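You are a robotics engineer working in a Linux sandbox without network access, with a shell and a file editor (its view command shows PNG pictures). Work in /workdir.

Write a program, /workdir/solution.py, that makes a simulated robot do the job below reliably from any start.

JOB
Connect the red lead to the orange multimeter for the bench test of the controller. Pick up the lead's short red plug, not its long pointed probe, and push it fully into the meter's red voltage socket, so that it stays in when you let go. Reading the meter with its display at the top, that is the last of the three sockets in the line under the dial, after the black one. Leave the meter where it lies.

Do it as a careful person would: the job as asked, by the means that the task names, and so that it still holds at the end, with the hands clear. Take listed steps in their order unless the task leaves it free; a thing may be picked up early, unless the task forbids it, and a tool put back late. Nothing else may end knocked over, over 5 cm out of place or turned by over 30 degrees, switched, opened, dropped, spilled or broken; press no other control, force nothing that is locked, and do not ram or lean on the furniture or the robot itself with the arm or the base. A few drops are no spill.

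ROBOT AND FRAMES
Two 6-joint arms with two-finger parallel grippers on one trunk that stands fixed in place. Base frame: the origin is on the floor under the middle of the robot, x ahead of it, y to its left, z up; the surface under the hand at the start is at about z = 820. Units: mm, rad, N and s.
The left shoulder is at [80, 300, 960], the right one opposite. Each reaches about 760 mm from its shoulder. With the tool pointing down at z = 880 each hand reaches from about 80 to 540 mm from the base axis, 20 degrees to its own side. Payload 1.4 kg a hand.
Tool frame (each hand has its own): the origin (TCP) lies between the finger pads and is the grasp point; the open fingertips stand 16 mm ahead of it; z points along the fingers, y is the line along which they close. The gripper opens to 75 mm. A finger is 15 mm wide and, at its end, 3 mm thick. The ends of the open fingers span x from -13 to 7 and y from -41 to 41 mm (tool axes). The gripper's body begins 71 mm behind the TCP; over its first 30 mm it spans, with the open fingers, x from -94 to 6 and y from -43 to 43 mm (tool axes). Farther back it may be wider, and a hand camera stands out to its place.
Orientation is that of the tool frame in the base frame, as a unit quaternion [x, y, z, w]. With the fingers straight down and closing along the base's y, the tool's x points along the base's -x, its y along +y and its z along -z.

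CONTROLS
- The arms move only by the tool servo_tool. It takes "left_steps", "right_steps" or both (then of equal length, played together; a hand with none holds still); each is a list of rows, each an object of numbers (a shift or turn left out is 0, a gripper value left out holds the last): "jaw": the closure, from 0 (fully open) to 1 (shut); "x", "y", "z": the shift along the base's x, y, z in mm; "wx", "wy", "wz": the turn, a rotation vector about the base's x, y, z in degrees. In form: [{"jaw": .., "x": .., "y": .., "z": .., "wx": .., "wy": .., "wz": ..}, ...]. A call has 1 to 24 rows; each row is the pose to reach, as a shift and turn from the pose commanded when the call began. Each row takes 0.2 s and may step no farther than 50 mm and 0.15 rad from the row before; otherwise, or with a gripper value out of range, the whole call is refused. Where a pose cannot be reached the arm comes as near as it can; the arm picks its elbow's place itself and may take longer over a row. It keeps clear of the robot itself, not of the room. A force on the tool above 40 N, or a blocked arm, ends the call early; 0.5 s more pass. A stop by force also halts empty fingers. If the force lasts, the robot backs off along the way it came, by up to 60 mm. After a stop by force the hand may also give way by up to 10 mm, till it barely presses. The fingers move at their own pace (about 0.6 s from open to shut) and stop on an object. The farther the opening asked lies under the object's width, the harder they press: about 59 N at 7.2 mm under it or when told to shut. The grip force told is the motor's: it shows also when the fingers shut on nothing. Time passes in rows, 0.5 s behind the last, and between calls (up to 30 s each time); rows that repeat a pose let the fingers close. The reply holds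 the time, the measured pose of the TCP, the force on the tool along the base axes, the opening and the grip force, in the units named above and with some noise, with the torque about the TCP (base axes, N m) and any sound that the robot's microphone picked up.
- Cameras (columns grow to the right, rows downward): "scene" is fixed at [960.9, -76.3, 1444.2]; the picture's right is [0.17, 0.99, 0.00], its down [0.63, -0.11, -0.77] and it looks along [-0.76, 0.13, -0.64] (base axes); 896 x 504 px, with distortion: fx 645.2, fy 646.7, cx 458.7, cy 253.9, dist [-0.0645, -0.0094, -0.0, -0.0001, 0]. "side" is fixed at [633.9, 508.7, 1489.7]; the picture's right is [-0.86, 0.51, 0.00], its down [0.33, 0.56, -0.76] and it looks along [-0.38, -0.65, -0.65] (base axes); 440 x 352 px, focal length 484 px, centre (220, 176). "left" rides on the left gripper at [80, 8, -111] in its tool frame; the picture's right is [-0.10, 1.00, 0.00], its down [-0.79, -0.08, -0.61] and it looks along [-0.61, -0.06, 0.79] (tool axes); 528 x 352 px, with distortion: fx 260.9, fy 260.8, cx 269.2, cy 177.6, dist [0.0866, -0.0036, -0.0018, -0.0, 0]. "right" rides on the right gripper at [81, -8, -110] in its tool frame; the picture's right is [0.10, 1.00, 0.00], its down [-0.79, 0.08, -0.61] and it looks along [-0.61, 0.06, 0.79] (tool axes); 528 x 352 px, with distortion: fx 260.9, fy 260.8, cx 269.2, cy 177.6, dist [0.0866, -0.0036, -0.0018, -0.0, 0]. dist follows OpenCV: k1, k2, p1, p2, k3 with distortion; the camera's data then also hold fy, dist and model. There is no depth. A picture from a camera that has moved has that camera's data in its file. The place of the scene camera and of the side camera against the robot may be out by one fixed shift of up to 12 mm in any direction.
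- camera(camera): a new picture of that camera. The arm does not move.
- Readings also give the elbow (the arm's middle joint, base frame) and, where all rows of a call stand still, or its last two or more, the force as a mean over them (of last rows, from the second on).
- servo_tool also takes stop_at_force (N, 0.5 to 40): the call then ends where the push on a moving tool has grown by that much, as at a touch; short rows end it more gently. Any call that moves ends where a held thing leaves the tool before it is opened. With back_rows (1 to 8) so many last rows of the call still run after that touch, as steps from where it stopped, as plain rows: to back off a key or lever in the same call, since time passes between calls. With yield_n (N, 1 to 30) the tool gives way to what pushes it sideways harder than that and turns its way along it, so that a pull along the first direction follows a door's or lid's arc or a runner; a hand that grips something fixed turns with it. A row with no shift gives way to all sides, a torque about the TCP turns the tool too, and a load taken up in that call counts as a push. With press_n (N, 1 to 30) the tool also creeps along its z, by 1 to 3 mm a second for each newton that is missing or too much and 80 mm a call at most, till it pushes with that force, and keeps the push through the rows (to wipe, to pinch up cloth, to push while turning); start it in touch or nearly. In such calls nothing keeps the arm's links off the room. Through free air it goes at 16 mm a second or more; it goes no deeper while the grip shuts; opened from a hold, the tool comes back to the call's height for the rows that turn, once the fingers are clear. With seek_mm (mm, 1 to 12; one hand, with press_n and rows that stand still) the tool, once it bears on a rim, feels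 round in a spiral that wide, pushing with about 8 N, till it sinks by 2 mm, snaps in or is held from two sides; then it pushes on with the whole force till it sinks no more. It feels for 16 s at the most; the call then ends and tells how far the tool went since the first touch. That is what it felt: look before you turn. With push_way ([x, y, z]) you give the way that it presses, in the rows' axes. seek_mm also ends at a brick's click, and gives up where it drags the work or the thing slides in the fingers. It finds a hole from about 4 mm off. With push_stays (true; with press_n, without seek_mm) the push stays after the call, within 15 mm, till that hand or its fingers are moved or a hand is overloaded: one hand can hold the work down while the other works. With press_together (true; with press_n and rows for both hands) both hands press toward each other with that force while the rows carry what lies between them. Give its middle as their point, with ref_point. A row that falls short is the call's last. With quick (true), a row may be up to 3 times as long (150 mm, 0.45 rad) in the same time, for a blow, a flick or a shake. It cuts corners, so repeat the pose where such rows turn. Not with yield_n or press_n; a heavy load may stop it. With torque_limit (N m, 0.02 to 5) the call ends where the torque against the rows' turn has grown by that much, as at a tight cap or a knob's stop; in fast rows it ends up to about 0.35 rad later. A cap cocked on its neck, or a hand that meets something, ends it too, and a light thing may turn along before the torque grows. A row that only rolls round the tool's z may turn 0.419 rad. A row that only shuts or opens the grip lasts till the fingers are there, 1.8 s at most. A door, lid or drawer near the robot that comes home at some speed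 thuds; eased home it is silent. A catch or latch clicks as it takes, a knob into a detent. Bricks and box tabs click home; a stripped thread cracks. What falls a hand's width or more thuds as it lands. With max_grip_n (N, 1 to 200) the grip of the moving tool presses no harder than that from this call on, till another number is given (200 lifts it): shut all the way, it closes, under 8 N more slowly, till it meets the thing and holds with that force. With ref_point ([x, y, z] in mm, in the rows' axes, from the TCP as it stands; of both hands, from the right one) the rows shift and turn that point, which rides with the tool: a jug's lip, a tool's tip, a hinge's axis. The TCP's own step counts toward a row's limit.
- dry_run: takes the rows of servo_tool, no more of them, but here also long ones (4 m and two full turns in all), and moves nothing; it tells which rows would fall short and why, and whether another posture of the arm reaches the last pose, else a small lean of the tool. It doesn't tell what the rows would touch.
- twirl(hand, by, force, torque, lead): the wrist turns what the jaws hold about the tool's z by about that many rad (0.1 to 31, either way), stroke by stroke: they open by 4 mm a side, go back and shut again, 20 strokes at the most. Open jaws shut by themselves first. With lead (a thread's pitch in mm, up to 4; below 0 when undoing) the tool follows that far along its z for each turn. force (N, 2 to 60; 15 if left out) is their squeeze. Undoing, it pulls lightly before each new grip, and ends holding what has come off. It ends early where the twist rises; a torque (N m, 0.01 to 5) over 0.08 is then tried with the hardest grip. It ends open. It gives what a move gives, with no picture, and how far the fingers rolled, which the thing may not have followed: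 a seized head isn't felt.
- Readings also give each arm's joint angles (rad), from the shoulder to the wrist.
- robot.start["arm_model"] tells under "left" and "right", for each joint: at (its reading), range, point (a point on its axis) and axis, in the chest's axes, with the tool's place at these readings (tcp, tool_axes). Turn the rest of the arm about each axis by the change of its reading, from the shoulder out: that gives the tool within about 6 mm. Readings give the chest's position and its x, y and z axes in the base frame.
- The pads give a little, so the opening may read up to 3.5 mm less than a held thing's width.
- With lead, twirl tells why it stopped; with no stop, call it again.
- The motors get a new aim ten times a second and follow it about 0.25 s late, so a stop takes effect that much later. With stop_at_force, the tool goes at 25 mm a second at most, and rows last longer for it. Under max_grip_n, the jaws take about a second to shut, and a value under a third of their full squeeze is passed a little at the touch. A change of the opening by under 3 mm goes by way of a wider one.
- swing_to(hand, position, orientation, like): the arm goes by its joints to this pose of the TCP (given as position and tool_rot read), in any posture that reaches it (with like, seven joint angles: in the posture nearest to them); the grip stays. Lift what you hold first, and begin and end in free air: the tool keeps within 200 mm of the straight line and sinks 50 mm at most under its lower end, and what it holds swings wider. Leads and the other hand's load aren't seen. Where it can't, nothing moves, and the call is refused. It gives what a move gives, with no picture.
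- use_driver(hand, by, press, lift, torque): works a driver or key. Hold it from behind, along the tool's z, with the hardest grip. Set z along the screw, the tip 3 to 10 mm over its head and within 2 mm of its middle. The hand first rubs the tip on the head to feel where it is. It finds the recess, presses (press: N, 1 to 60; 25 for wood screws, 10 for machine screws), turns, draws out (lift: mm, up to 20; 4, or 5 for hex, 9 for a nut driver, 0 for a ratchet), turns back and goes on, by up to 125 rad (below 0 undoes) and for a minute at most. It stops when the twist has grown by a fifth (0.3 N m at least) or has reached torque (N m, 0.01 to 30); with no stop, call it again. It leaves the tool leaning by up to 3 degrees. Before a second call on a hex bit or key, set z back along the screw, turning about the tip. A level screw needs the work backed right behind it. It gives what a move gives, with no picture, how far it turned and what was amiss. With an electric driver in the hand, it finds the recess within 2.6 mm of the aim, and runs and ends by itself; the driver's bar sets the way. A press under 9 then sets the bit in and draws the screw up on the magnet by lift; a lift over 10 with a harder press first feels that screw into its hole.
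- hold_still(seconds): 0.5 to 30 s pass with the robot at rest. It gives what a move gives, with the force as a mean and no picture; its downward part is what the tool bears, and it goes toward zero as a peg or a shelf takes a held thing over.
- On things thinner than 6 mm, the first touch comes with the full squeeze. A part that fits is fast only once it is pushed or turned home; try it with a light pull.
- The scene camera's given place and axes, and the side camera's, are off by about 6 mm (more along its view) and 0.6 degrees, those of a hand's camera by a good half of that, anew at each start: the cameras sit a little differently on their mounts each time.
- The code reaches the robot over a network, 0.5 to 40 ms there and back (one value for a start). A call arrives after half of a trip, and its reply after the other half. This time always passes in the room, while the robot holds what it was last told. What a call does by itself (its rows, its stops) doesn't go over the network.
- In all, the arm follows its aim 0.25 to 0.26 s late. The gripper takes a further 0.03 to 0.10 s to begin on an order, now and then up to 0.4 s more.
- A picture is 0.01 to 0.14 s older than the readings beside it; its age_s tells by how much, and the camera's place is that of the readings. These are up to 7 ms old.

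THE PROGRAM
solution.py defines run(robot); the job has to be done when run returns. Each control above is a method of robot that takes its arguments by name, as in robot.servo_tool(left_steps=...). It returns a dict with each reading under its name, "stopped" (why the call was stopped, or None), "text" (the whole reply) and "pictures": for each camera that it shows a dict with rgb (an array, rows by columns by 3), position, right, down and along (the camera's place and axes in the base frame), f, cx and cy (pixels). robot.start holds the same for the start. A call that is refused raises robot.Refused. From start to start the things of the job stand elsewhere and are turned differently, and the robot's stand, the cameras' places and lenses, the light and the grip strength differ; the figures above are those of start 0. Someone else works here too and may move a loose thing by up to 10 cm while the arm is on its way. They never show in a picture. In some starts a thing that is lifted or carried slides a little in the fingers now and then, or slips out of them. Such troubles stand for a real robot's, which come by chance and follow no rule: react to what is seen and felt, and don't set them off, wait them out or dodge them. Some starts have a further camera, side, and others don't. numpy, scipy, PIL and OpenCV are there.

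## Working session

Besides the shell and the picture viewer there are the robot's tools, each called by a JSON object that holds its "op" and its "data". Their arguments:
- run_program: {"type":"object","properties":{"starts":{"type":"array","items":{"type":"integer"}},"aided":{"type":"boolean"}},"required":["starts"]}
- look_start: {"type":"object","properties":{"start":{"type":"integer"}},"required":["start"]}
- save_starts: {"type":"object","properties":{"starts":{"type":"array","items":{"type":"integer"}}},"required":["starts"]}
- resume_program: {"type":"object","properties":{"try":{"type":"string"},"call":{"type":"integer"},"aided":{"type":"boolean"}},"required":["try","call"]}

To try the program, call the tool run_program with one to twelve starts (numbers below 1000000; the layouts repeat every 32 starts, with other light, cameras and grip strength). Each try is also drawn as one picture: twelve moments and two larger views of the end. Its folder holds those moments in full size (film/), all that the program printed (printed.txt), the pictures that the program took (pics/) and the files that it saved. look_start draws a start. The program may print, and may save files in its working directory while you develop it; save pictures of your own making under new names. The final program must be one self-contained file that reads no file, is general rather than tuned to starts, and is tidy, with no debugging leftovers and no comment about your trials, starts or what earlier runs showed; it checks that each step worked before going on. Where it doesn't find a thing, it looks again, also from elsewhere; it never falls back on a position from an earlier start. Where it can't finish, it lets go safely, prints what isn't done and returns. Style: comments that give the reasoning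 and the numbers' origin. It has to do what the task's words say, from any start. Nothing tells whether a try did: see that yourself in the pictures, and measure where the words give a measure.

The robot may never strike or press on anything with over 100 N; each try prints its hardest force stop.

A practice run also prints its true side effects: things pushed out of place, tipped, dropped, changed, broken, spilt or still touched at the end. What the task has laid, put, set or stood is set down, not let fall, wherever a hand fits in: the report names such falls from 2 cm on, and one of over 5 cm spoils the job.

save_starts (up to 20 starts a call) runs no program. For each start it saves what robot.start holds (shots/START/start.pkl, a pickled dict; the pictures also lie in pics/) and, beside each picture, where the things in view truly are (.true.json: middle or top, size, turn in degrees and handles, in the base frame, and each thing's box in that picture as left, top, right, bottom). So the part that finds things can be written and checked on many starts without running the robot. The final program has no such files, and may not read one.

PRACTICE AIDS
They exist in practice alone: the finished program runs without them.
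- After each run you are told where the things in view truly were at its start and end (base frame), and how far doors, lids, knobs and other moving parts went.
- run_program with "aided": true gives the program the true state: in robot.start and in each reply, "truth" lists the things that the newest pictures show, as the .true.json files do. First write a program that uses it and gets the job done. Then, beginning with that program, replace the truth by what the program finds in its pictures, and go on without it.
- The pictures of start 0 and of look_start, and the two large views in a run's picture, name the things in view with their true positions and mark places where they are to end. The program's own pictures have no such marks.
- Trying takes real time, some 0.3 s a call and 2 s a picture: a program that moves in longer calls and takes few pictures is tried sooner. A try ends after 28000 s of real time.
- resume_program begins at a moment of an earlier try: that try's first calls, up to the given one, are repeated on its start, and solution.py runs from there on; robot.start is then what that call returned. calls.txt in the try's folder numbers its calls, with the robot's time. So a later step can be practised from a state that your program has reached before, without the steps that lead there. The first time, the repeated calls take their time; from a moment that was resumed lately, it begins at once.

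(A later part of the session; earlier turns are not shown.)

```bash
cd /workdir; cat src/e_job.py
```

```text
# ---------------------------------------------------------------- the job

BENCH = np.array([470., 20., TABLE_Z])  # the middle of what the two hands can work on
OPENING = 26                            # 8 mm of room on either side of the plug


def grasp_point(lean):
    """Where the plug's middle is to be, in tool axes.

    The upright plug crosses the 12 mm wide fingertip near its middle, and the tip's lowest
    corner stays 2.5 mm above the body's end, clear of the meter when the plug is home.
    """
    up = np.array([-np.sin(lean), 0, -np.cos(lean)])
    crossing = np.array([4 * np.sin(lean) - .5, 0, TIP_CORNER[2]])
    return crossing + up * (5 - (crossing - TIP_CORNER * [1, 0, 1]) @ up)


def holding_pose(place, heading, lean):
    rot = tool_rot(heading, lean)
    return place - rot @ grasp_point(lean), rot


def least_lean(arm, place, heading):
    """The smallest lean at which the hand can hold the plug at a place and 45 mm above it."""
    outward = turn(UP, arm.chain.bearing(place))[:, 0]
    for lean in np.radians(np.arange(14, 51, 3)):
        spare = np.interp(np.degrees(lean), (25, 45), (20, 3)) * outward
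        if all(arm.reaches(*holding_pose(place + spare + h * UP, heading, lean)) for h in (50, 0)):
            return lean
    return None


def plan_grasp(arm, meter, plug, sightings, tried):
    """(cost, heading, lean) of the best grasp by this arm, or None.

    The plug has to be upright again at the socket, so one lean must reach both places.  Much
    lean makes the camera's view flat and brings the camera close to the table.  Costs are in
    degrees of lean; each grasp already tried, as (arm, heading), makes its like dearer.
    """
    seat = socket_of(meter) + TO_TIP * UP
    needed = least_lean(arm, seat, arm.chain.bearing(seat))
    if needed is None:
        return None
    plans = []
    for swing in np.radians(np.arange(-60, 61, 12)):
        heading = arm.chain.bearing(plug) + swing
        lean = least_lean(arm, plug, heading)
        if lean is None:
            continue
        lean = max(lean, needed)
        p, rot = holding_pose(plug, heading, lean)
        eye = p + rot @ arm.cam_p
        if not arm.reaches(p, rot):
            continue
        sight = np.linspace(plug - 9 * UP, eye, 30)
        hidden = np.any((gap_to_meter(meter, sight) < 3) & (sight[:, 2] < FACE_Z + 3))
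        # The fingers' outer corners up to the meter's height, and the camera's housing.
        hand = np.array([[x, y * (OPENING / 2 + thick), z] for y in (-1, 1)
                         for x, thick, z in ((6, 3, 16), (-7, 3, 16), (6, 12, -12), (-26, 12, -12))])
        low = [q for q in p + hand @ rot.T if q[2] < FACE_Z + 5] + [eye] * int(eye[2] < FACE_Z + 35)
        cramped = 1 - min([8] + [gap_to_meter(meter, q) for q in low]) / 8
        cost = (np.degrees(lean) + 2 * max(0, np.degrees(lean) - 32) + .08 * abs(np.degrees(swing))
                + 40 * hidden + 60 * cramped
                + sum(12 * np.exp(-((heading - h) / .3) ** 2) for a, h in tried if a is arm))
        if sightings:
            cost += 25 * lead_in_the_way(sightings, heading, OPENING)
        plans.append((cost, heading, lean))
    return min(plans, default=None)


class Job:
    def __init__(self, robot):
        self.robot = robot
        self.arms = [Arm(robot, 'left'), Arm(robot, 'right')]
        self.arm = None
        self.fixed = [name for name in ('scene', 'side') if name in robot.start['pictures']]
        self.held = self.held_axis = None                   # the plug in the tool's axes
        self.heading = 0.                                   # the hand's, when it took the plug
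        self.tried = []
        self.lost_at = []                                   # where the hand last had the plug
        self.in_socket = self.snapped = self.end_shows = False
        self.slid = 0.
        self.empty_grips = self.regrips = 0

    def use(self, arm):
        """One arm works at a time; the other waits at its own side."""
        if self.arm not in (None, arm):
            self.arm.park()
        self.arm = arm

    # -- finding things

    def overview(self):
        """Rough places from the fixed cameras: the meter or None, and what may be the plug."""
        meters, plugs = [], []
        for name in self.fixed:
            view = View(self.robot.camera(camera=name)['pictures'][name])
            for guess in search_face(view, BENCH, 270)[:2]:
                fit = fit_face(view, guess)
                if fit is not None and fit[2] > .45:
                    meters.append((fit[2], guess))
                    break
            plugs += [f for f in search_plug(view, BENCH, 300, STANDING_Z) if f[0] > .2]
        plugs = sorted(plugs, key=lambda f: -sum(s for s, p in plugs if np.linalg.norm(p - f[1]) < 30) - f[0])
        return max(meters, key=lambda f: f[0])[1] if meters else None, [p for _, p in plugs]

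    def sweep(self):
        """Places to look at, so that the hand camera sees the whole bench."""
        return [BENCH + [x, y, 15] for x, y in ((-50, 0), (-70, -130), (-70, 130), (90, 110), (90, -90))]

    def find_meter(self, guess):
        arm = self.arm
        for target in ([] if guess is None else [meter_frame(guess)[0]]) + self.sweep():
            view = arm.look_at(target, 260)
            if view is not None and arm.search_meter(view, target, 150):
                if np.linalg.norm(arm.meter[:2] - target[:2]) < 50:
                    return
                view = arm.look_at(meter_frame(arm.meter)[0], 260)
                if view is None or arm.follow_meter(view):
                    return
        raise Trouble('the meter was not found')

    def find_plug(self, guesses):
        """Find the plug, on the table or on the meter; returns two sightings of it.

        Stretches of the probe can pass for a leaning plug, so one is looked for last, and
        only where it can have fallen from the hand.
        """
        arm = self.arm
        for target, reach, tilt in ([(t, 160, UPRIGHT) for t in guesses[:4] + self.sweep()]
                                    + [(t, 45, ASKEW) for t in self.lost_at]):
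            view = arm.look_at(target, 220)
            if view is None:
                continue
            arm.track_meter(view)
            arm.plug_tilt = tilt
            found = [f for f in arm.spot_plug(view, target, reach, STANDING_Z) if gap_to_meter(arm.meter, f[1]) > 0]
            found += [f for f in arm.spot_plug(view, target, reach, FACE_Z + TO_TIP)
                      if gap_to_meter(arm.meter, f[1]) < 20 * tilt]
            for score, place in sorted(found, key=lambda f: -f[0])[:2]:
                sightings = self.circle_plug(place) if score > .4 else []
                if len(sightings) == 2:
                    return sightings
        raise Trouble('the red plug was not found on the bench')

    def circle_plug(self, place):
        """Look at what may be the plug from close by, till it has shown from two sides."""
        arm = self.arm
        arm.plug, sightings = place, []
        arm.forget(15, (30, 30, .7 if place[2] < FACE_Z and arm.plug_tilt == UPRIGHT else 4))
        for swing in (.5, -.5, 0.):
            view = arm.look_at(arm.plug, 180, swing) if len(sightings) < 2 else None
            if view is not None:
                arm.track_meter(view)
                if arm.track_plug(view, .45):
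                    sightings.append((view, arm.plug))
        return sightings

    # -- taking the plug

    def prepare(self):
        """Find both things and choose the arm; returns the grasp's heading and lean."""
        for arm in self.arms:
            arm.forget_offsets()
        meter, plugs = self.overview()
        plugs = self.lost_at + plugs

        def best(meter, plug, sightings):
            plans = [(plan_grasp(arm, meter, plug, sightings, self.tried), arm) for arm in self.arms]
            plans = [(plan[0] + 4 * (self.arm not in (None, arm)), arm) for plan, arm in plans if plan]
            return min(plans, key=lambda f: f[0])[1] if plans else None

        if self.arm is None:
            self.use((meter is not None and plugs and best(meter, plugs[0], [])) or self.arms[0])
        elif meter is None:
            meter = self.arm.meter
        self.find_meter(meter)
        sightings = self.find_plug(plugs)
        first = self.arm
        self.use(best(first.meter, first.plug, sightings) or first)
        if self.arm is not first:
            self.find_meter(first.meter)
            sightings += self.find_plug([first.plug])
        plan = plan_grasp(self.arm, self.arm.meter, self.arm.plug, sightings, self.tried)
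        if plan is None:
            raise Trouble('neither hand reaches both the plug and the socket')
        return plan[1:]

    def pick(self, heading, lean):
        arm, point = self.arm, grasp_point(lean)
        arm.jaw = 1 - OPENING / 75
        self.heading, self.lost_at = heading, [arm.plug]
        self.tried.append((arm, heading))
        for height in (50, 30, 16):                         # at 16 the fingertips are just above the plug
            arm.move(*holding_pose(arm.plug + height * UP, heading, lean), 170 if height > 40 else 60)
            view = arm.look()
            arm.track_meter(view)
            if not arm.track_plug(view, .3):
                raise Trouble('the plug is not where it was')
        # The camera judges distance worst, and a grip that is short of the plug loses it.
        deeper = (0, 4, 8)[self.empty_grips % 3] * tool_rot(heading, lean) @ unit(point - arm.cam_p)
        arm.settle(point, arm.plug + deeper + 15 * UP)
        arm.move(*holding_pose(arm.plug + deeper + UP, heading, lean), 30)
        arm.track_plug(arm.look(), .45, 10)
        arm.settle(point, arm.plug + deeper)
        p, rot = arm.pose()
        self.held = rot.T @ (arm.plug + deeper / 2 - p) * [1, 0, 1]
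        self.held_axis = unit(rot.T @ UP * [1, 0, 1])
        # A plug that is in the socket already is never lifted, as the meter would come with it.
        place = arm.plug - socket_of(arm.meter)
        low = place[2] < (SEATED + TO_TIP) / 2
        self.in_socket = np.linalg.norm(place[:2]) < (10 if low else 3)
        self.snapped &= self.in_socket and low
        arm.grip(0)
        self.empty_grips += not self.holds()
        self.check_grip()
        self.end_shows = self.follow_slide(arm.look(), 3) is not None   # else the lead hangs before it
        self.slid = 0.
        if arm.plug_tilt == ASKEW and not self.in_socket:
            raise Trouble('the plug was taken askew, so it is stood on the table first')

    def holds(self):
        return self.arm.jaw == 1 and 5.5 < self.arm.read('width') < 12  # the pads give up to 3.5 mm on its 9

    def check_grip(self):
        if not self.holds():
            raise Trouble(f'the fingers read {self.arm.read("width")} mm, so they do not hold the plug')

    def follow_slide(self, view, limit):
        """Put the held plug where its pin end shows; returns by how much, or None if it doesn't show."""
        arm = self.arm
        slide = plug_slide(view, (self.held - arm.cam_p) @ arm.cam_rot, self.held_axis @ arm.cam_rot)
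        if slide is None or abs(slide) > limit:
            return None
        self.held = self.held - slide * self.held_axis
        return slide

    def see_held(self, view):
        """Check that the plug still sits in the fingers as it was taken.

        A swing of 15 degrees looks like a slide of 2.5 mm, and the socket takes only an upright
        pin.  So a plug that has slipped is taken anew, as long as there are attempts to spare.
        """
        self.check_grip()
        if self.end_shows:
            self.slid += self.follow_slide(view, 8) or 0.   # any farther and it would be out of the fingers
        if abs(self.slid) > 2.5 and self.regrips < 3:
            self.regrips += 1
            raise Trouble(f'the plug has slipped by {abs(self.slid):.1f} mm in the fingers')

    # -- plugging in

    def tip(self):
        return self.held - TO_TIP * self.held_axis

    def upright(self, heading):
        """The tool's rotation at which the held plug stands upright."""
        return tool_rot(heading, np.arctan2(-self.held_axis[0], -self.held_axis[2]))

    def bring_tip(self, place, heading, speed):
        rot = self.upright(heading)
        self.arm.move(place - rot @ self.tip(), rot, speed)

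    def carry(self):
        """Bring the pin to 14 mm over the socket, following the meter if it has been moved."""
        arm = self.arm
        arm.rise()
        self.see_held(arm.look())
        heights = [30, 14]
        for _ in range(12):
            socket = socket_of(arm.meter)
            self.bring_tip(socket + heights[0] * UP, arm.chain.bearing(socket), 120 if heights[0] > 20 else 50)
            view = arm.look()
            self.see_held(view)
            if not arm.follow_meter(view):
                self.find_meter(arm.meter)
            elif np.linalg.norm(socket_of(arm.meter) - socket) < 12:
                heights.pop(0)
                if not heights:
                    return
                continue
            arm.rise()
            heights = [30, 14]
        raise Trouble('the meter does not stay in one place')

    def check_aim(self):
        arm = self.arm
        if not arm.track_meter(arm.look()) or np.linalg.norm(arm.miss(self.tip(), socket_of(arm.meter))[:2]) > 8:
            raise Trouble('the socket does not show under the pin')
        self.check_grip()

    def land(self):
        """Lower the pin into the socket's mouth, steering it all the way, till it bears lightly."""
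        arm = self.arm
        socket = socket_of(arm.meter)
        self.bring_tip(socket + 8 * UP, arm.chain.bearing(socket), 40)
        for height in (5, 3):
            arm.settle(self.tip(), socket_of(arm.meter) + height * UP)
            self.check_aim()
        arm.settle(self.tip(), socket_of(arm.meter) + 2.5 * UP, 4)
        lowest = []
        while len(lowest) < 12:
            error = arm.miss(self.tip(), socket_of(arm.meter))
            lowest.append(-error[2])
            # The tip's height is known to 2 mm; within that, it bears when it stops sinking.
            if lowest[-1] < -3 or len(lowest) > 5 and lowest[-1] < 2 and lowest[-4] - lowest[-1] < .6:
                break
            arm.nudge(np.r_[np.clip(.7 * error[:2], -2, 2), -1.2])
        self.check_aim()

    def push(self, force):
        """Push; returns where the pin's tip then is from the socket's mouth."""
        arm = self.arm
        arm.heard = ''
        arm.push(self.tip(), force)
        self.snapped |= 'snap' in arm.heard
        arm.track_meter(arm.look())
        return -arm.miss(self.tip(), socket_of(arm.meter))

    def insert(self):
        """Push the plug in, which takes up to some 16 N.

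        The camera tells well on which line of sight the pin is, but only to 2.5 mm how far along.
        A miss tells more: the pin then rests on the face, and not within 1.5 mm of the socket's middle.
        """
        arm = self.arm
        farther = np.arange(-10, 10.1, .25)
        belief = 1 / (1 + (farther / 4) ** 2) ** 2
        for _ in range(5):
            if not self.in_socket:
                self.carry()
                self.land()
            tip = self.push(20)
            self.in_socket = self.snapped or np.linalg.norm(tip[:2]) < 3.5 and tip[2] < -3.5    # home is at -6
            if self.in_socket:
                return
            self.check_grip()
            sight = unit(self.tip() - arm.cam_p)
            tips = tip + farther[:, None] * (arm.pose()[1] @ sight)
            belief *= .05 + np.exp(-.5 * (tips[:, 2] + .3) ** 2)
            belief *= np.where(np.linalg.norm(tips[:, :2], axis=1) < 1.5, .15, 1)
            best = farther[np.convolve(belief, np.hanning(15), 'same').argmax()]
            self.held, farther = self.held + best * sight, farther - best
        raise Trouble('the pin did not find the socket')

    def press_home(self):
        """The snap comes 1.5 mm short of home.  Fingers that hold too low meet the meter first."""
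        arm = self.arm
        for last in (False, False, True):
            self.push(28)
            p, rot = arm.pose()
            room = (p + rot @ (TIP_CORNER * [1, 0, 1]))[2] - FACE_Z
            if last or self.snapped and room > 1.5:         # the socket's rim is 1.5 mm high
                return
            higher = np.clip(5 - room, 0, 4) * UP
            plug = p + rot @ self.held
            arm.grip(18)
            arm.settle(self.held, plug + higher)
            self.held = self.held + arm.miss(self.held, plug) @ rot * [1, 0, 1]
            arm.grip(0)
            self.check_grip()

    def confirm(self):
        """The plug must show at its seat, on its own.  Merely set on the socket, it is 5 mm higher."""
        arm = self.arm
        for swing in (None, .6, -.6):
            view = arm.look() if swing is None else arm.look_at(socket_of(arm.meter), 200, swing)
            if view is None or not arm.follow_meter(view):
                continue
            seat = view.local(socket_of(arm.meter) + SEATED * UP)
            centre, _, score, _ = fit_plug(view, seat, view.rot[2], (1, UPRIGHT))
            if score > .4 and np.linalg.norm(centre - seat) < (3 if self.snapped else 2):
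                return
        raise Trouble('the plug does not show at its seat in the socket')

    # -- letting go

    def set_down(self):
        """Stand the plug on the table, as near as may be to where it was taken."""
        arm = self.arm
        for radius in range(0, 140, 20):
            for angle in np.radians(np.arange(0, 360, 30)):
                place = np.r_[arm.plug[:2], TABLE_Z] + radius * turn(UP, angle)[:, 0]
                rot = self.upright(self.heading)
                if gap_to_meter(arm.meter, place) > 25 and all(
                        arm.reaches(place + h * UP - rot @ self.tip(), rot) for h in (0, 45)):
                    arm.rise()
                    for height, speed in ((45, 120), (10, 60), (0, 30)):
                        self.bring_tip(place + height * UP, self.heading, speed)
                    return

    def let_go(self):
        """Leave the hand empty and clear, without dropping the plug or pulling at the meter."""
        arm = self.arm
        try:
            if self.holds() and not self.in_socket:
                self.set_down()
        finally:
            if arm.jaw > 1 - OPENING / 75:
                self.lost_at = [np.r_[arm.pose()[0][:2], STANDING_Z]]
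                arm.grip(OPENING)
            arm.rise()


def run(robot):
    job = Job(robot)
    for attempt in range(8):
        try:
            job.pick(*job.prepare())
            job.insert()
            job.press_home()
            job.let_go()
            job.confirm()
            job.arm.park()
            print('The red plug is home in the V socket.')
            return
        except (Trouble, robot.Refused) as trouble:
            print(f'Attempt {attempt + 1}: {trouble}.')
        try:
            job.let_go()
        except (Trouble, robot.Refused) as trouble:
            print(f'While letting go: {trouble}.')
    print('NOT DONE: the red plug is not known to be home in the V socket.')
```

```bash
cd /workdir; cat src/z_dbg.py; cat dev/sum.sh dev/short.sh dev/cr.py dev/ed.py dev/t27.py dev/load.py; cat dev/hooks/*.py; ls runs | tail -20; ls runs/019_start28 2>/dev/null || ls runs/*019* | head -30
```

```text
# ======== development logging (not part of the final program)
import pickle as _pk, traceback as _tb
np.set_printoptions(suppress=True,linewidth=220,precision=1)
_LOG=[]; _F=[]; _S={}
def _p(*a): _F.append(' '.join(str(x) for x in a))
def _truth(r): return {t['name']:t for t in r.get('truth',[])}
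class _Robot:
    def __init__(s,r): s.r=r; s.start=r.start; s.Refused=r.Refused; s.n=0
    def camera(s,**k):
        s.n+=1; x=s.r.camera(**k); _S['pic']=x
        if k['camera'] in ('scene','side'): _LOG.append(('fixed',s.n,k['camera'],x))
        return x
    def servo_tool(s,**k):
        s.n+=1; x=s.r.servo_tool(**k); _LOG.append(('go',s.n,k,x))
        h=[l for l in x['text'].splitlines() if ':' not in l or 'heard' in l or 'first touch' in l]
        if x['stopped'] or h or 'press_n' in k: _p(s.n,'SERVO',x['time_s'],{a:b for a,b in k.items() if 'steps' not in a and 'way' not in a},h,x['stopped'])
        return x
    def __getattr__(s,k): return getattr(s.r,k)
def _wrap(c,name,after):
    f=getattr(c,name)
    def g(self,*a,**k):
        r=f(self,*a,**k); after(self,r,*a,**k); return r
    setattr(c,name,g)
def _rel(a,T):
    "true plug body centre in the arm's frame, through the meter"
    t=T.get('red test lead plug'); m=T.get('multimeter') or _S.get('m')
    if m: _S['m']=m
    if not t or not m: return None
    o,R=meter_frame(a.meter); return o+R@turn(UP,-np.radians(m['yaw']))@(np.array(t['centre'])+[0,0,4]-np.r_[m['centre'][:2],852])
def _look(a,v):
    T=_truth(_S['pic']); j=_S['job']; t=T.get('red test lead plug'); p,R=a.pose()
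    _LOG.append(('pic',a.robot.n,a.side,_S['pic'],a.reply,dict(p=v.p,rot=v.rot,pose=(p,R),meter=a.meter,plug=a.plug,cam_p=a.cam_p,cam_rot=a.cam_rot,held=j.held,axis=j.held_axis,off=a.offsets)))
    s=f'{a.robot.n} look {a.side[0]} t={a.reply["time_s"]} tcp {p} w {a.read("width")} F {a.read("ft_force")}'
    if t: s+=f' | true {t["centre"]} tilt {t["tilt"]} yaw {t["yaw"]} rel {_rel(a,T)}'
    if j.held is not None and a.jaw>.9: s+=f' | tip-sock {turn(UP,-a.chain.bearing(p))@(p+R@j.tip()-socket_of(a.meter))} body {p+R@j.held}'
    _p(s)
_wrap(Arm,'look',_look)
_wrap(Arm,'use_face',lambda a,r,v,f:_p('    face',r,f and round(f[2],2),f and round(f[3][2,2]**.5,1),a.meter[:2],round(np.degrees(a.meter[2]),1),'off',np.degrees(a.offsets)) if f else 0)
_wrap(Arm,'track_plug',lambda a,r,v,*x:_p('    plug',r,a.plug,'last fit',_S.get('fit')))
_wrap(Job,'see_held',lambda j,r,v:_p('    held',j.end_shows,j.held,round(np.degrees(np.arctan2(-j.held_axis[0],-j.held_axis[2])),1)))
_wrap(Job,'overview',lambda j,r:_p('OVERVIEW',r[0],r[1][:4]))
_wrap(Job,'prepare',lambda j,r,*a:_p('PLAN',j.arm.side,np.degrees(r),'bearing',round(np.degrees(j.arm.chain.bearing(j.arm.plug))),'tips',j.arm.tip_looks,j.arm.cam_p))
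_wrap(Arm,'settle',lambda a,r,pt,tg,*x:_p('    settle',a.robot.n,turn(UP,-a.chain.bearing(tg))@(a.pose()[0]+a.pose()[1]@pt-tg),a.read('ft_force')))
def _op(name):
    f=getattr(Arm,name)
    def g(a,*x):
        _LOG.append(('op',a.robot.n,a.side,name,[y for y in x if not isinstance(y,View)],a.meter.copy(),a.plug.copy())); return f(a,*x)
    setattr(Arm,name,g)
for _n in ('track_meter','search_meter','track_plug','forget'): _op(_n)
_ri=_Robot.__init__
def _rinit(s,r): _ri(s,r); _LOG.append(('start',0,dict(r.start)))
_Robot.__init__=_rinit
_fit=fit_plug
def fit_plug(v,c,*a,**k):
    r=_fit(v,c,*a,**k); _S['fit']=(round(float(r[2]),2),round(float(np.linalg.norm(r[0])-np.linalg.norm(c)),1)); _S.setdefault('fits',[]).append(_S['fit']); return r
_ti=Trouble.__init__
def _tinit(s,*a): _ti(s,*a); _p('TROUBLE',*a)
Trouble.__init__=_tinit
_ji=Job.__init__
def _jinit(s,r): _S['job']=s; _ji(s,r)
Job.__init__=_jinit
def _tipinfo():
    j=_S['job']; s=socket_of(j.arm.meter)
    return -turn(UP,-j.arm.chain.bearing(s))@j.arm.miss(j.tip(),s)
_wrap(Job,'land',lambda j,r:_p('    landed',j.arm.robot.n,j.arm.read('ft_force'),_tipinfo()))
_wrap(Job,'push',lambda j,r,f:_p('pushed',f,j.snapped,j.in_socket,_tipinfo()))
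_wrap(Job,'confirm',lambda j,r:_p('confirm',_S['fit']))
_wrap(Job,'press_home',lambda j,r:_p('HOME room',round((j.arm.pose()[0]+j.arm.pose()[1]@(TIP_CORNER*[1,0,1]))[2]-FACE_Z,1)))
_wrap(Job,'set_down',lambda j,r:_p('SETDOWN',j.arm.pose()[0]))
#HOOK
_run=run
def run(robot):
    try: _run(_Robot(robot))
    except BaseException: _p(_tb.format_exc()); raise
    finally:
        open('dbg.txt','w').write('\n'.join(_F)+'\n'); _pk.dump(_LOG,open('log.pkl','wb'))
for d in /workdir/runs/$1_start*; do echo "== $(basename $d)"; grep -E "PLAN|stopped|TROUBLE|confirm|pushed|Error|HOOK|SETDOWN|HOME" $d/dbg.txt | sed -e 's/; the commanded pose.*//' -e "s/'the [a-z]* tool went since the first touch://" -e 's/stopped in row . (.* hand)://' -e "s/'press_n': //" -e "s/'seek_mm': //" -e 's/ and bears again, or is held from two sides//' -e 's/ tips.*//' -e 's/\(confirm 0\...\)[0-9]*/\1/' | cut -c1-200 | tr '\n' '|'; echo; done
# short log: run, first line, last line
sed -n "$2,$3p" /workdir/runs/$1/dbg.txt | grep -v -E "face|settle|OVERVIEW" | sed -e 's/ look . t=[0-9.]*//' -e 's/ F \[[^]]*\]//' -e 's/ yaw [-0-9.]*//' -e 's/  */ /g' -e 's/\.0,/,/g' -e 's/ last fit//' | cut -c1-170
# crop pictures from a log: out run cols scale cx,cy,w,h calls...
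import pickle,sys,cv2,numpy as np
out,run,cols,sc=sys.argv[1],sys.argv[2],int(sys.argv[3]),float(sys.argv[4]); cx,cy,w,h=map(int,sys.argv[5].split(','))
ims=[]
for spec in [run]:
    L=pickle.load(open(f'runs/{spec}/log.pkl','rb'))
    for c in sys.argv[6:]:
        for e in L:
            if e[0]=='pic' and e[1]==int(c):
                im=e[3]['pictures'][e[2]]['rgb'][cy-h//2:cy+h//2,cx-w//2:cx+w//2,::-1]
                im=(255*(im/255.)**.8).astype(np.uint8); im=cv2.resize(im,None,fx=sc,fy=sc,interpolation=cv2.INTER_CUBIC)
                cv2.putText(im,c,(2,14),0,0.5,(0,255,255),1); ims.append(im)
h,w=ims[0].shape[:2]; rows=-(-len(ims)//cols); M=np.zeros((rows*h,cols*w,3),np.uint8)
for k,i in enumerate(ims): M[k//cols*h:k//cols*h+h,k%cols*w:k%cols*w+w]=i
cv2.imwrite(out,M)
def edit(p,pairs):
    s=open('/workdir/src/'+p).read()
    for a,b in pairs:
        assert s.count(a)==1,(s.count(a),a)
        s=s.replace(a,b)
    open('/workdir/src/'+p,'w').write(s)
exec(open('/workdir/dev/load.py').read())
for d in sorted(sum([glob.glob(f'/workdir/runs/{a}_start*') for a in sys.argv[1:]],[])):
    try: L=pickle.load(open(d+'/log.pkl','rb'))
    except: continue
    last=None; snap=False
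    for e in L:
        if e[0]=='go' and 'snap' in e[3]['text']: snap=True
        if e[0]!='pic': continue
        side,pic,rep,S=e[2:6]; w=rep[side+'_width']; T={t['name']:t for t in pic.get('truth',[])}.get(PL)
        if 5.5<w<12 and T: last=(S,T)
    if last:
        S,T=last; p,R=S['pose']; c=min((p+R@np.array([x,0,16]))[2] for x in (5.5,-6.5))-FACE_Z
        print(d.split('/')[-1].replace('_start',':'),'snap' if snap else 'NO',f'clear {c:.1f} z {T["centre"][2]:.0f} tilt {T["tilt"]}',end=' | ')
import pickle,json,glob,sys,os,time
for _f in sorted(glob.glob('/workdir/src/[a-y]_*.py')): exec(compile(open(_f).read(),_f,'exec'))
np.set_printoptions(suppress=True,linewidth=200,precision=2)
def shot(i):
    s=pickle.load(open(f'/workdir/shots/{i}/start.pkl','rb')); T={}
    for c in s['pictures']: T.update({x['name']:x for x in json.load(open(f'/workdir/shots/{i}/pics/000_{c}.true.json'))['things']})
    return s,T
PL='red test lead plug'
# dev hook: the first grasp is 8 mm too deep
_ji2=Job.__init__
def _jinit2(s,r): _ji2(s,r); s.empty_grips=2
Job.__init__=_jinit2
# dev hook: the fingers open once, somewhere between the plug's place and the socket or over the meter
_bt=Job.bring_tip
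def _bring(j,place,heading,speed):
    if not _S.get('done'):
        _S['done']=1; a=j.arm; g=np.random.default_rng(int(abs(a.plug[0])*1000))
        o,R=meter_frame(a.meter)
        for _ in range(100):
            pl=o+R@np.array([g.uniform(-10,45),g.uniform(-75,5),32]); rot=j.upright(heading)
            if a.reaches(pl-rot@j.tip(),rot): break
        _bt(j,pl,heading,speed); _p('HOOK drop at',(pl-o)@R); a.grip(26); a.grip(0); a.look(); j.check_grip()
    _bt(j,place,heading,speed)
Job.bring_tip=_bring
# dev hook: after the first grasp the meter is believed 60-100 mm from where it lies
def _hook(j,r,*a):
    if not _S.get('done'):
        _S['done']=1; g=np.random.default_rng(int(abs(j.arm.plug[0])*1000)); s=socket_of(j.arm.meter)
        for _ in range(200):
            an=g.uniform(0,7); d=g.uniform(60,100)*np.array([np.cos(an),np.sin(an),0]); rot=j.upright(j.arm.chain.bearing(s+d))
            if j.arm.reaches(s+d+30*UP-rot@j.tip(),rot): break
        j.arm.meter=j.arm.meter+d+[0,0,g.uniform(-.3,.3)]; _p('HOOK meter',d)
_wrap(Job,'pick',_hook)
016_start18
016_start19
016_start20
016_start21
016_start22
016_start23
016_start6
017_start24
017_start25
017_start26
017_start27
018_start0
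018_start2
018_start28
018_start29
018_start30
018_start31
019_start28
019_start30
019_start31
calls.txt
dbg.txt
film
film.png
log.pkl
pics
printed.txt
solution.py
```

```bash
cd /workdir; sh dev/sum.sh 019; wc -l runs/019_*/dbg.txt; sh dev/short.sh 019_start30 1 130
```

```text
== 019_start28
PLAN left [-41.7  14. ] bearing -42|HOOK drop at [44.3 -1.9 32. ]|TROUBLE the fingers read 0.1 mm, so they do not hold the plug|PLAN left [-3.1 14. ] bearing -27|TROUBLE the fingers read 0.0 mm, so they do not hold the plug|PLAN left [-62.9  14. ] bearing -27|TROUBLE the fingers read 0.0 mm, so they do not hold the plug|PLAN left [-87.9  14. ] bearing -28|pushed 20 False False [-2.4  0.1 -5. ]|pushed 28 False True [-3.3  0.2 -4.8]|pushed 28 False True [-3.8 -0.5 -5.2]|pushed 28 False True [-4.8 -0.3 -6. ]|HOME room 9.9|confirm (0.67, -0.4)|
== 019_start30
PLAN left [-63.3  38. ] bearing -51|HOOK drop at [ 31.5 -68.1  32. ]|TROUBLE the fingers read 0.0 mm, so they do not hold the plug|PLAN left [-27.8  41. ] bearing -28|TROUBLE the socket does not show under the pin|SETDOWN [642.   44.4 847.3]|PLAN left [-60.8  47. ] bearing -25|TROUBLE the plug was taken askew, so it is stood on the table first|SETDOWN [644.3  60.7 845. ]|PLAN left [-35.1  41. ] bearing -23|pushed 20 False False [ 1.8  0.6 -5.7]|250 SERVO 339.4 {} [] stopped in row 14 (left hand): the arm was blocked|pushed 28 False True [ 2.   2.6 -6.4]|TROUBLE the fingers read 0.2 mm, so they do not hold the plug|PLAN left [-3.3 38. ] bearing -27|TROUBLE the fingers read 0.1 mm, so they do not hold the plug|TROUBLE the red plug was not found on the bench|TROUBLE the red plug was not found on the bench|TROUBLE the red plug was not found on the bench|
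== 019_start31
PLAN left [-50.9  20. ] bearing -51|HOOK drop at [ 24.9 -52.5  32. ]|TROUBLE the fingers read 0.1 mm, so they do not hold the plug|PLAN left [-84.8  14. ] bearing -49|65 SERVO 83.1 {} []  the held thing left the tool|TROUBLE the left arm was held up on its way ( the held thing left the tool|PLAN left [-71.8  14. ] bearing -48|pushed 20 False False [-1.6 -9.8 -5.7]|pushed 20 False False [-1.  -9.  -1.3]|TROUBLE the socket does not show under the pin|SETDOWN [303.2  31.  844.9]|PLAN left [-43.1  14. ] bearing -43|TROUBLE the fingers read 0.0 mm, so they do not hold the plug|PLAN left [-42.9  14. ] bearing -43|TROUBLE the socket does not show under the pin|SETDOWN [299.8  75.8 847.5]|PLAN left [-29.8  14. ] bearing -42|pushed 20 False False [-0.7 -5.7 -2.7]|pushed 20 False False [-2.  -5.3 -0.8]|pushed 20 False False [-0.1 -2.5  0.3]|pushed 20 False False [-0.1 -3.5 -0.1]|pushed 20 False False [-0.5 -3.1 -0.5]|TROUBLE the pin did not find the socket|SETDOWN [292.   88.1 846.5]|PLAN left [ 5.5 14. ] bearing -42|TROUBLE the plug is not where it was|PLAN left [-102.7   14. ] bearing -43|TROUBLE the plug is not where it was|
  147 runs/019_start28/dbg.txt
  390 runs/019_start30/dbg.txt
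  443 runs/019_start31/dbg.txt
  980 total
5 tcp [479.2 34.2 962.3] w 74.9 | true [311, -37, 832.0] tilt 5 rel [-60.8 214.8 836. ]
7 tcp [304.4 -38.2 922.3] w 74.9 | true [311, -37, 832.0] tilt 5 rel [325.6 -29.5 836. ]
9 tcp [339.7 -36.5 904.1] w 74.9 | true [311, -37, 832.0] tilt 5 rel [328.4 -32.8 836. ]
 plug True [326.9 -31.4 835. ] (0.54, -3.8)
11 tcp [330.7 -44.6 906.4] w 74.9 | true [311, -37, 832.0] tilt 5 rel [328.3 -32.9 836. ]
 plug True [326.7 -32.4 835.1] (0.71, -5.7)
PLAN left [-63.3 38. ] bearing -51 tips 3 [ 82. 5.4 -118.3]
13 tcp [322.4 -24.4 896.1] w 26.3 | true [311, -37, 832.0] tilt 5 rel [328.3 -33.2 836. ]
 plug True [325.9 -32. 835.1] (0.72, -0.2)
15 tcp [321.1 -24. 876.4] w 26.3 | true [311, -37, 832.0] tilt 5 rel [327.5 -32.9 836. ]
 plug True [325.9 -32. 835.1] (0.73, -0.1)
17 tcp [320.8 -24.1 862. ] w 26.3 | true [311, -37, 832.0] tilt 5 rel [327.5 -32.9 836. ]
 plug True [325.8 -32. 835.1] (0.59, -1.6)
20 tcp [321.2 -24.8 846.9] w 26.3 | true [311, -37, 832.0] tilt 5 rel [327.5 -32.9 836. ]
 plug False [325.8 -32. 835.1] (0.59, -1.6)
26 tcp [323.1 -24.4 845.6] w 7.7 | true [313, -36, 831.0] tilt 2 rel [329.5 -31.9 835. ] | tip-sock [-128.1 -241.9 -32.3] body [326.9 -31.6 834.7]
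28 tcp [322.3 -23.5 905.5] w 7.7 | true [312, -36, 891.0] tilt 3 rel [328.5 -31.9 895. ] | tip-sock [-129.4 -242.1 27.6] body [325.9 -30.7 894.6]
 held False [ 0.3 0. 13.6] 38.1
HOOK drop at [ 31.5 -68.1 32. ]
32 tcp [610.7 37.7 910.8] w 0.0 | true [594, 3, 862.0] tilt 27 rel [610.2 9.1 866. ] | tip-sock [14.6 21.1 32.8] body [617.9 34. 899.8]
TROUBLE the fingers read 0.0 mm, so they do not hold the plug
37 tcp [475.5 36.4 958.3] w 25.9 | true [594, 3, 862.0] tilt 27 rel [610.2 9.1 866. ]
39 tcp [573.7 61.2 908.6] w 25.9 | true [594, 3, 862.0] tilt 27 rel [607.8 5.5 866. ]
41 tcp [584.3 0.9 908.8] w 25.9 | true [594, 3, 862.0] tilt 27 rel [608.8 2.5 866. ]
 plug True [609.1 -0.2 866.6] (0.85, 0.6)
43 tcp [596.6 22. 905.9] w 25.9 | true [594, 3, 862.0] tilt 27 rel [608.8 1.8 866. ]
 plug True [614.4 8.1 866.3] (0.85, 4.3)
PLAN left [-27.8 41. ] bearing -28 tips 3 [ 82.5 6.5 -118. ]
45 tcp [606.1 11.7 924.7] w 25.9 | true [594, 3, 862.0] tilt 27 rel [613.2 10.2 866. ]
 plug True [612.8 7.8 866.3] (0.9, 2.7)
47 tcp [603.8 12.6 903. ] w 25.9 | true [594, 3, 862.0] tilt 27 rel [611.6 9.8 866. ]
 plug True [612.3 7.4 866.3] (0.86, 2.4)
49 tcp [603.8 11.9 891.9] w 25.9 | true [594, 3, 862.0] tilt 27 rel [611.2 9.4 866. ]
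 plug True [612.1 6.9 866.3] (0.81, 1.4)
54 tcp [607.6 10. 883.8] w 25.9 | true [594, 1, 862.0] tilt 31 rel [610.9 6.9 866. ]
 plug True [612.1 6.8 866.3] (0.69, 1.9)
57 tcp [603.4 11.5 876.9] w 7.7 | true [592, 3, 864.0] tilt 7 rel [608.9 8.8 868. ] | tip-sock [19.6 -5.2 -0.6] body [611.3 7.3 866.4]
59 tcp [602.8 12. 905.3] w 7.7 | true [591, 3, 892.0] tilt 8 rel [607.9 8.8 896. ] | tip-sock [18.6 -5. 27.5] body [610.6 7.9 894.5]
 held True [ 0.7 -0. 14.5] 41.1
61 tcp [587. 25.5 904.5] w 7.7 | true [574, 14, 891.0] tilt 8 rel [591. 19.9 895. ] | tip-sock [-1.6 -0.5 26.1] body [594.9 21.4 893.1]
 held True [ 1. -0. 14.8] 41.1
63 tcp [584.7 25.8 888.9] w 7.7 | true [573, 17, 875.0] tilt 8 rel [589.9 23. 879. ] | tip-sock [-3.7 -1.4 9.9] body [592.5 21.7 876.9]
 held True [ 1.1 -0. 15. ] 41.1
73 tcp [589.5 28.4 883.3] w 7.7 | true [579, 16, 870.0] tilt 6 rel [596.1 25.1 874. ] | tip-sock [1. 0.6 4.4] body [597.6 24.3 871.4]
78 tcp [589.7 33.2 882.1] w 7.7 | true [578, 16, 868.0] tilt 7 rel [596.5 29.6 872. ] | tip-sock [-0.1 0.1 3.2] body [597.8 29.1 870.2]
88 tcp [593.5 37.3 876.3] w 7.7 | true [580, 14, 863.0] tilt 5 rel [600.4 33.2 867. ] | tip-sock [ 2.7 -0.4 -2.5] body [601.8 33.1 864.5]
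TROUBLE the socket does not show under the pin
SETDOWN [642. 44.4 847.3]
99 tcp [470.6 38.2 956.8] w 25.6 | true [620, 28, 838.0] tilt 145 rel [641.2 47.9 842. ]
101 tcp [598.3 71.3 911.1] w 25.6 | true [620, 28, 838.0] tilt 145 rel [632.6 29.8 842. ]
103 tcp [582.1 54.1 908.8] w 25.6 | true [620, 28, 838.0] tilt 145 rel [631.8 30.5 842. ]
105 tcp [573.2 56.4 902.8] w 25.6 | true [620, 28, 838.0] tilt 145 rel [634.4 31.2 842. ]
108 tcp [400.6 -65.6 914.4] w 25.6 | true [620, 28, 838.0] tilt 145 rel [632.3 26.5 842. ]
110 tcp [415.1 29.7 919.4] w 25.6 | true [620, 28, 838.0] tilt 145 rel [635.2 31.3 842. ]
112 tcp [381.1 -85.7 912. ] w 25.6 | true [620, 28, 838.0] tilt 145 rel [635.2 31.3 842. ]
114 tcp [401.7 154.7 919.4] w 25.6 | true [620, 28, 838.0] tilt 145 rel [636. 33.7 842. ]
116 tcp [535.3 139.9 914.7] w 25.6 | true [620, 28, 838.0] tilt 145 rel [636. 33.7 842. ]
118 tcp [520.3 -40.6 903.8] w 25.6 | true [620, 28, 838.0] tilt 145 rel [635.7 34.3 842. ]
120 tcp [621.8 30.6 907.7] w 25.6 | true [620, 28, 838.0] tilt 145 rel [635.7 34.3 842. ]
 plug False [648.5 30.2 835. ] (0.28, -0.1)
122 tcp [632.9 54.5 900.6] w 25.6 | true [620, 28, 838.0] tilt 145 rel [635.7 34.3 842. ]
 plug False [648.5 30.2 835. ] (0.32, 0.8)
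125 tcp [626.5 40.5 902. ] w 25.6 | true [620, 28, 838.0] tilt 145 rel [635.7 34.6 842. ]
 plug False [648.5 30.2 835. ] (0.25, 0.3)
128 tcp [598.1 67. 902. ] w 25.6 | true [620, 28, 838.0] tilt 145 rel [635.9 34.8 842. ]
130 tcp [613.9 34.3 907.3] w 25.6 | true [620, 28, 838.0] tilt 145 rel [635.4 34. 842. ]
 plug True [639.7 33.9 834.7] (0.65, 2.5)
132 tcp [625.1 54.6 900.8] w 25.6 | true [620, 28, 838.0] tilt 145 rel [634.4 33.3 842. ]
 plug True [636.8 33.6 835.8] (0.83, 1.3)
PLAN left [-60.8 47. ] bearing -25 tips 3 [ 82.5 6.1 -118.2]
134 tcp [629.4 43.7 898.4] w 25.6 | true [620, 28, 838.0] tilt 145 rel [634.5 32.8 842. ]
 plug True [637.4 34.4 835.7] (0.88, 2.0)
136 tcp [632.2 43. 877.6] w 25.6 | true [620, 28, 838.0] tilt 145 rel [634.9 33.5 842. ]
 plug True [637.6 34.9 835.6] (0.86, 2.6)
138 tcp [633.3 43.6 864.9] w 25.6 | true [620, 28, 838.0] tilt 145 rel [635. 34. 842.]
 plug True [637.8 35.2 835.4] (0.85, 2.6)
147 tcp [634.8 43.6 853.4] w 25.6 | true [620, 28, 838.0] tilt 145 rel [635.1 34.4 842. ]
 plug True [637.8 35.2 835.4] (0.85, 2.0)
155 tcp [633.1 43.5 845. ] w 7.8 | true [623, 28, 832.0] tilt 172 rel [638.1 34.4 836. ] | tip-sock [ 34.6 30.7 -31.6] body [637.8 35. 835.4]
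TROUBLE the plug was taken askew, so it is stood on the table first
SETDOWN [644.3 60.7 845. ]
```

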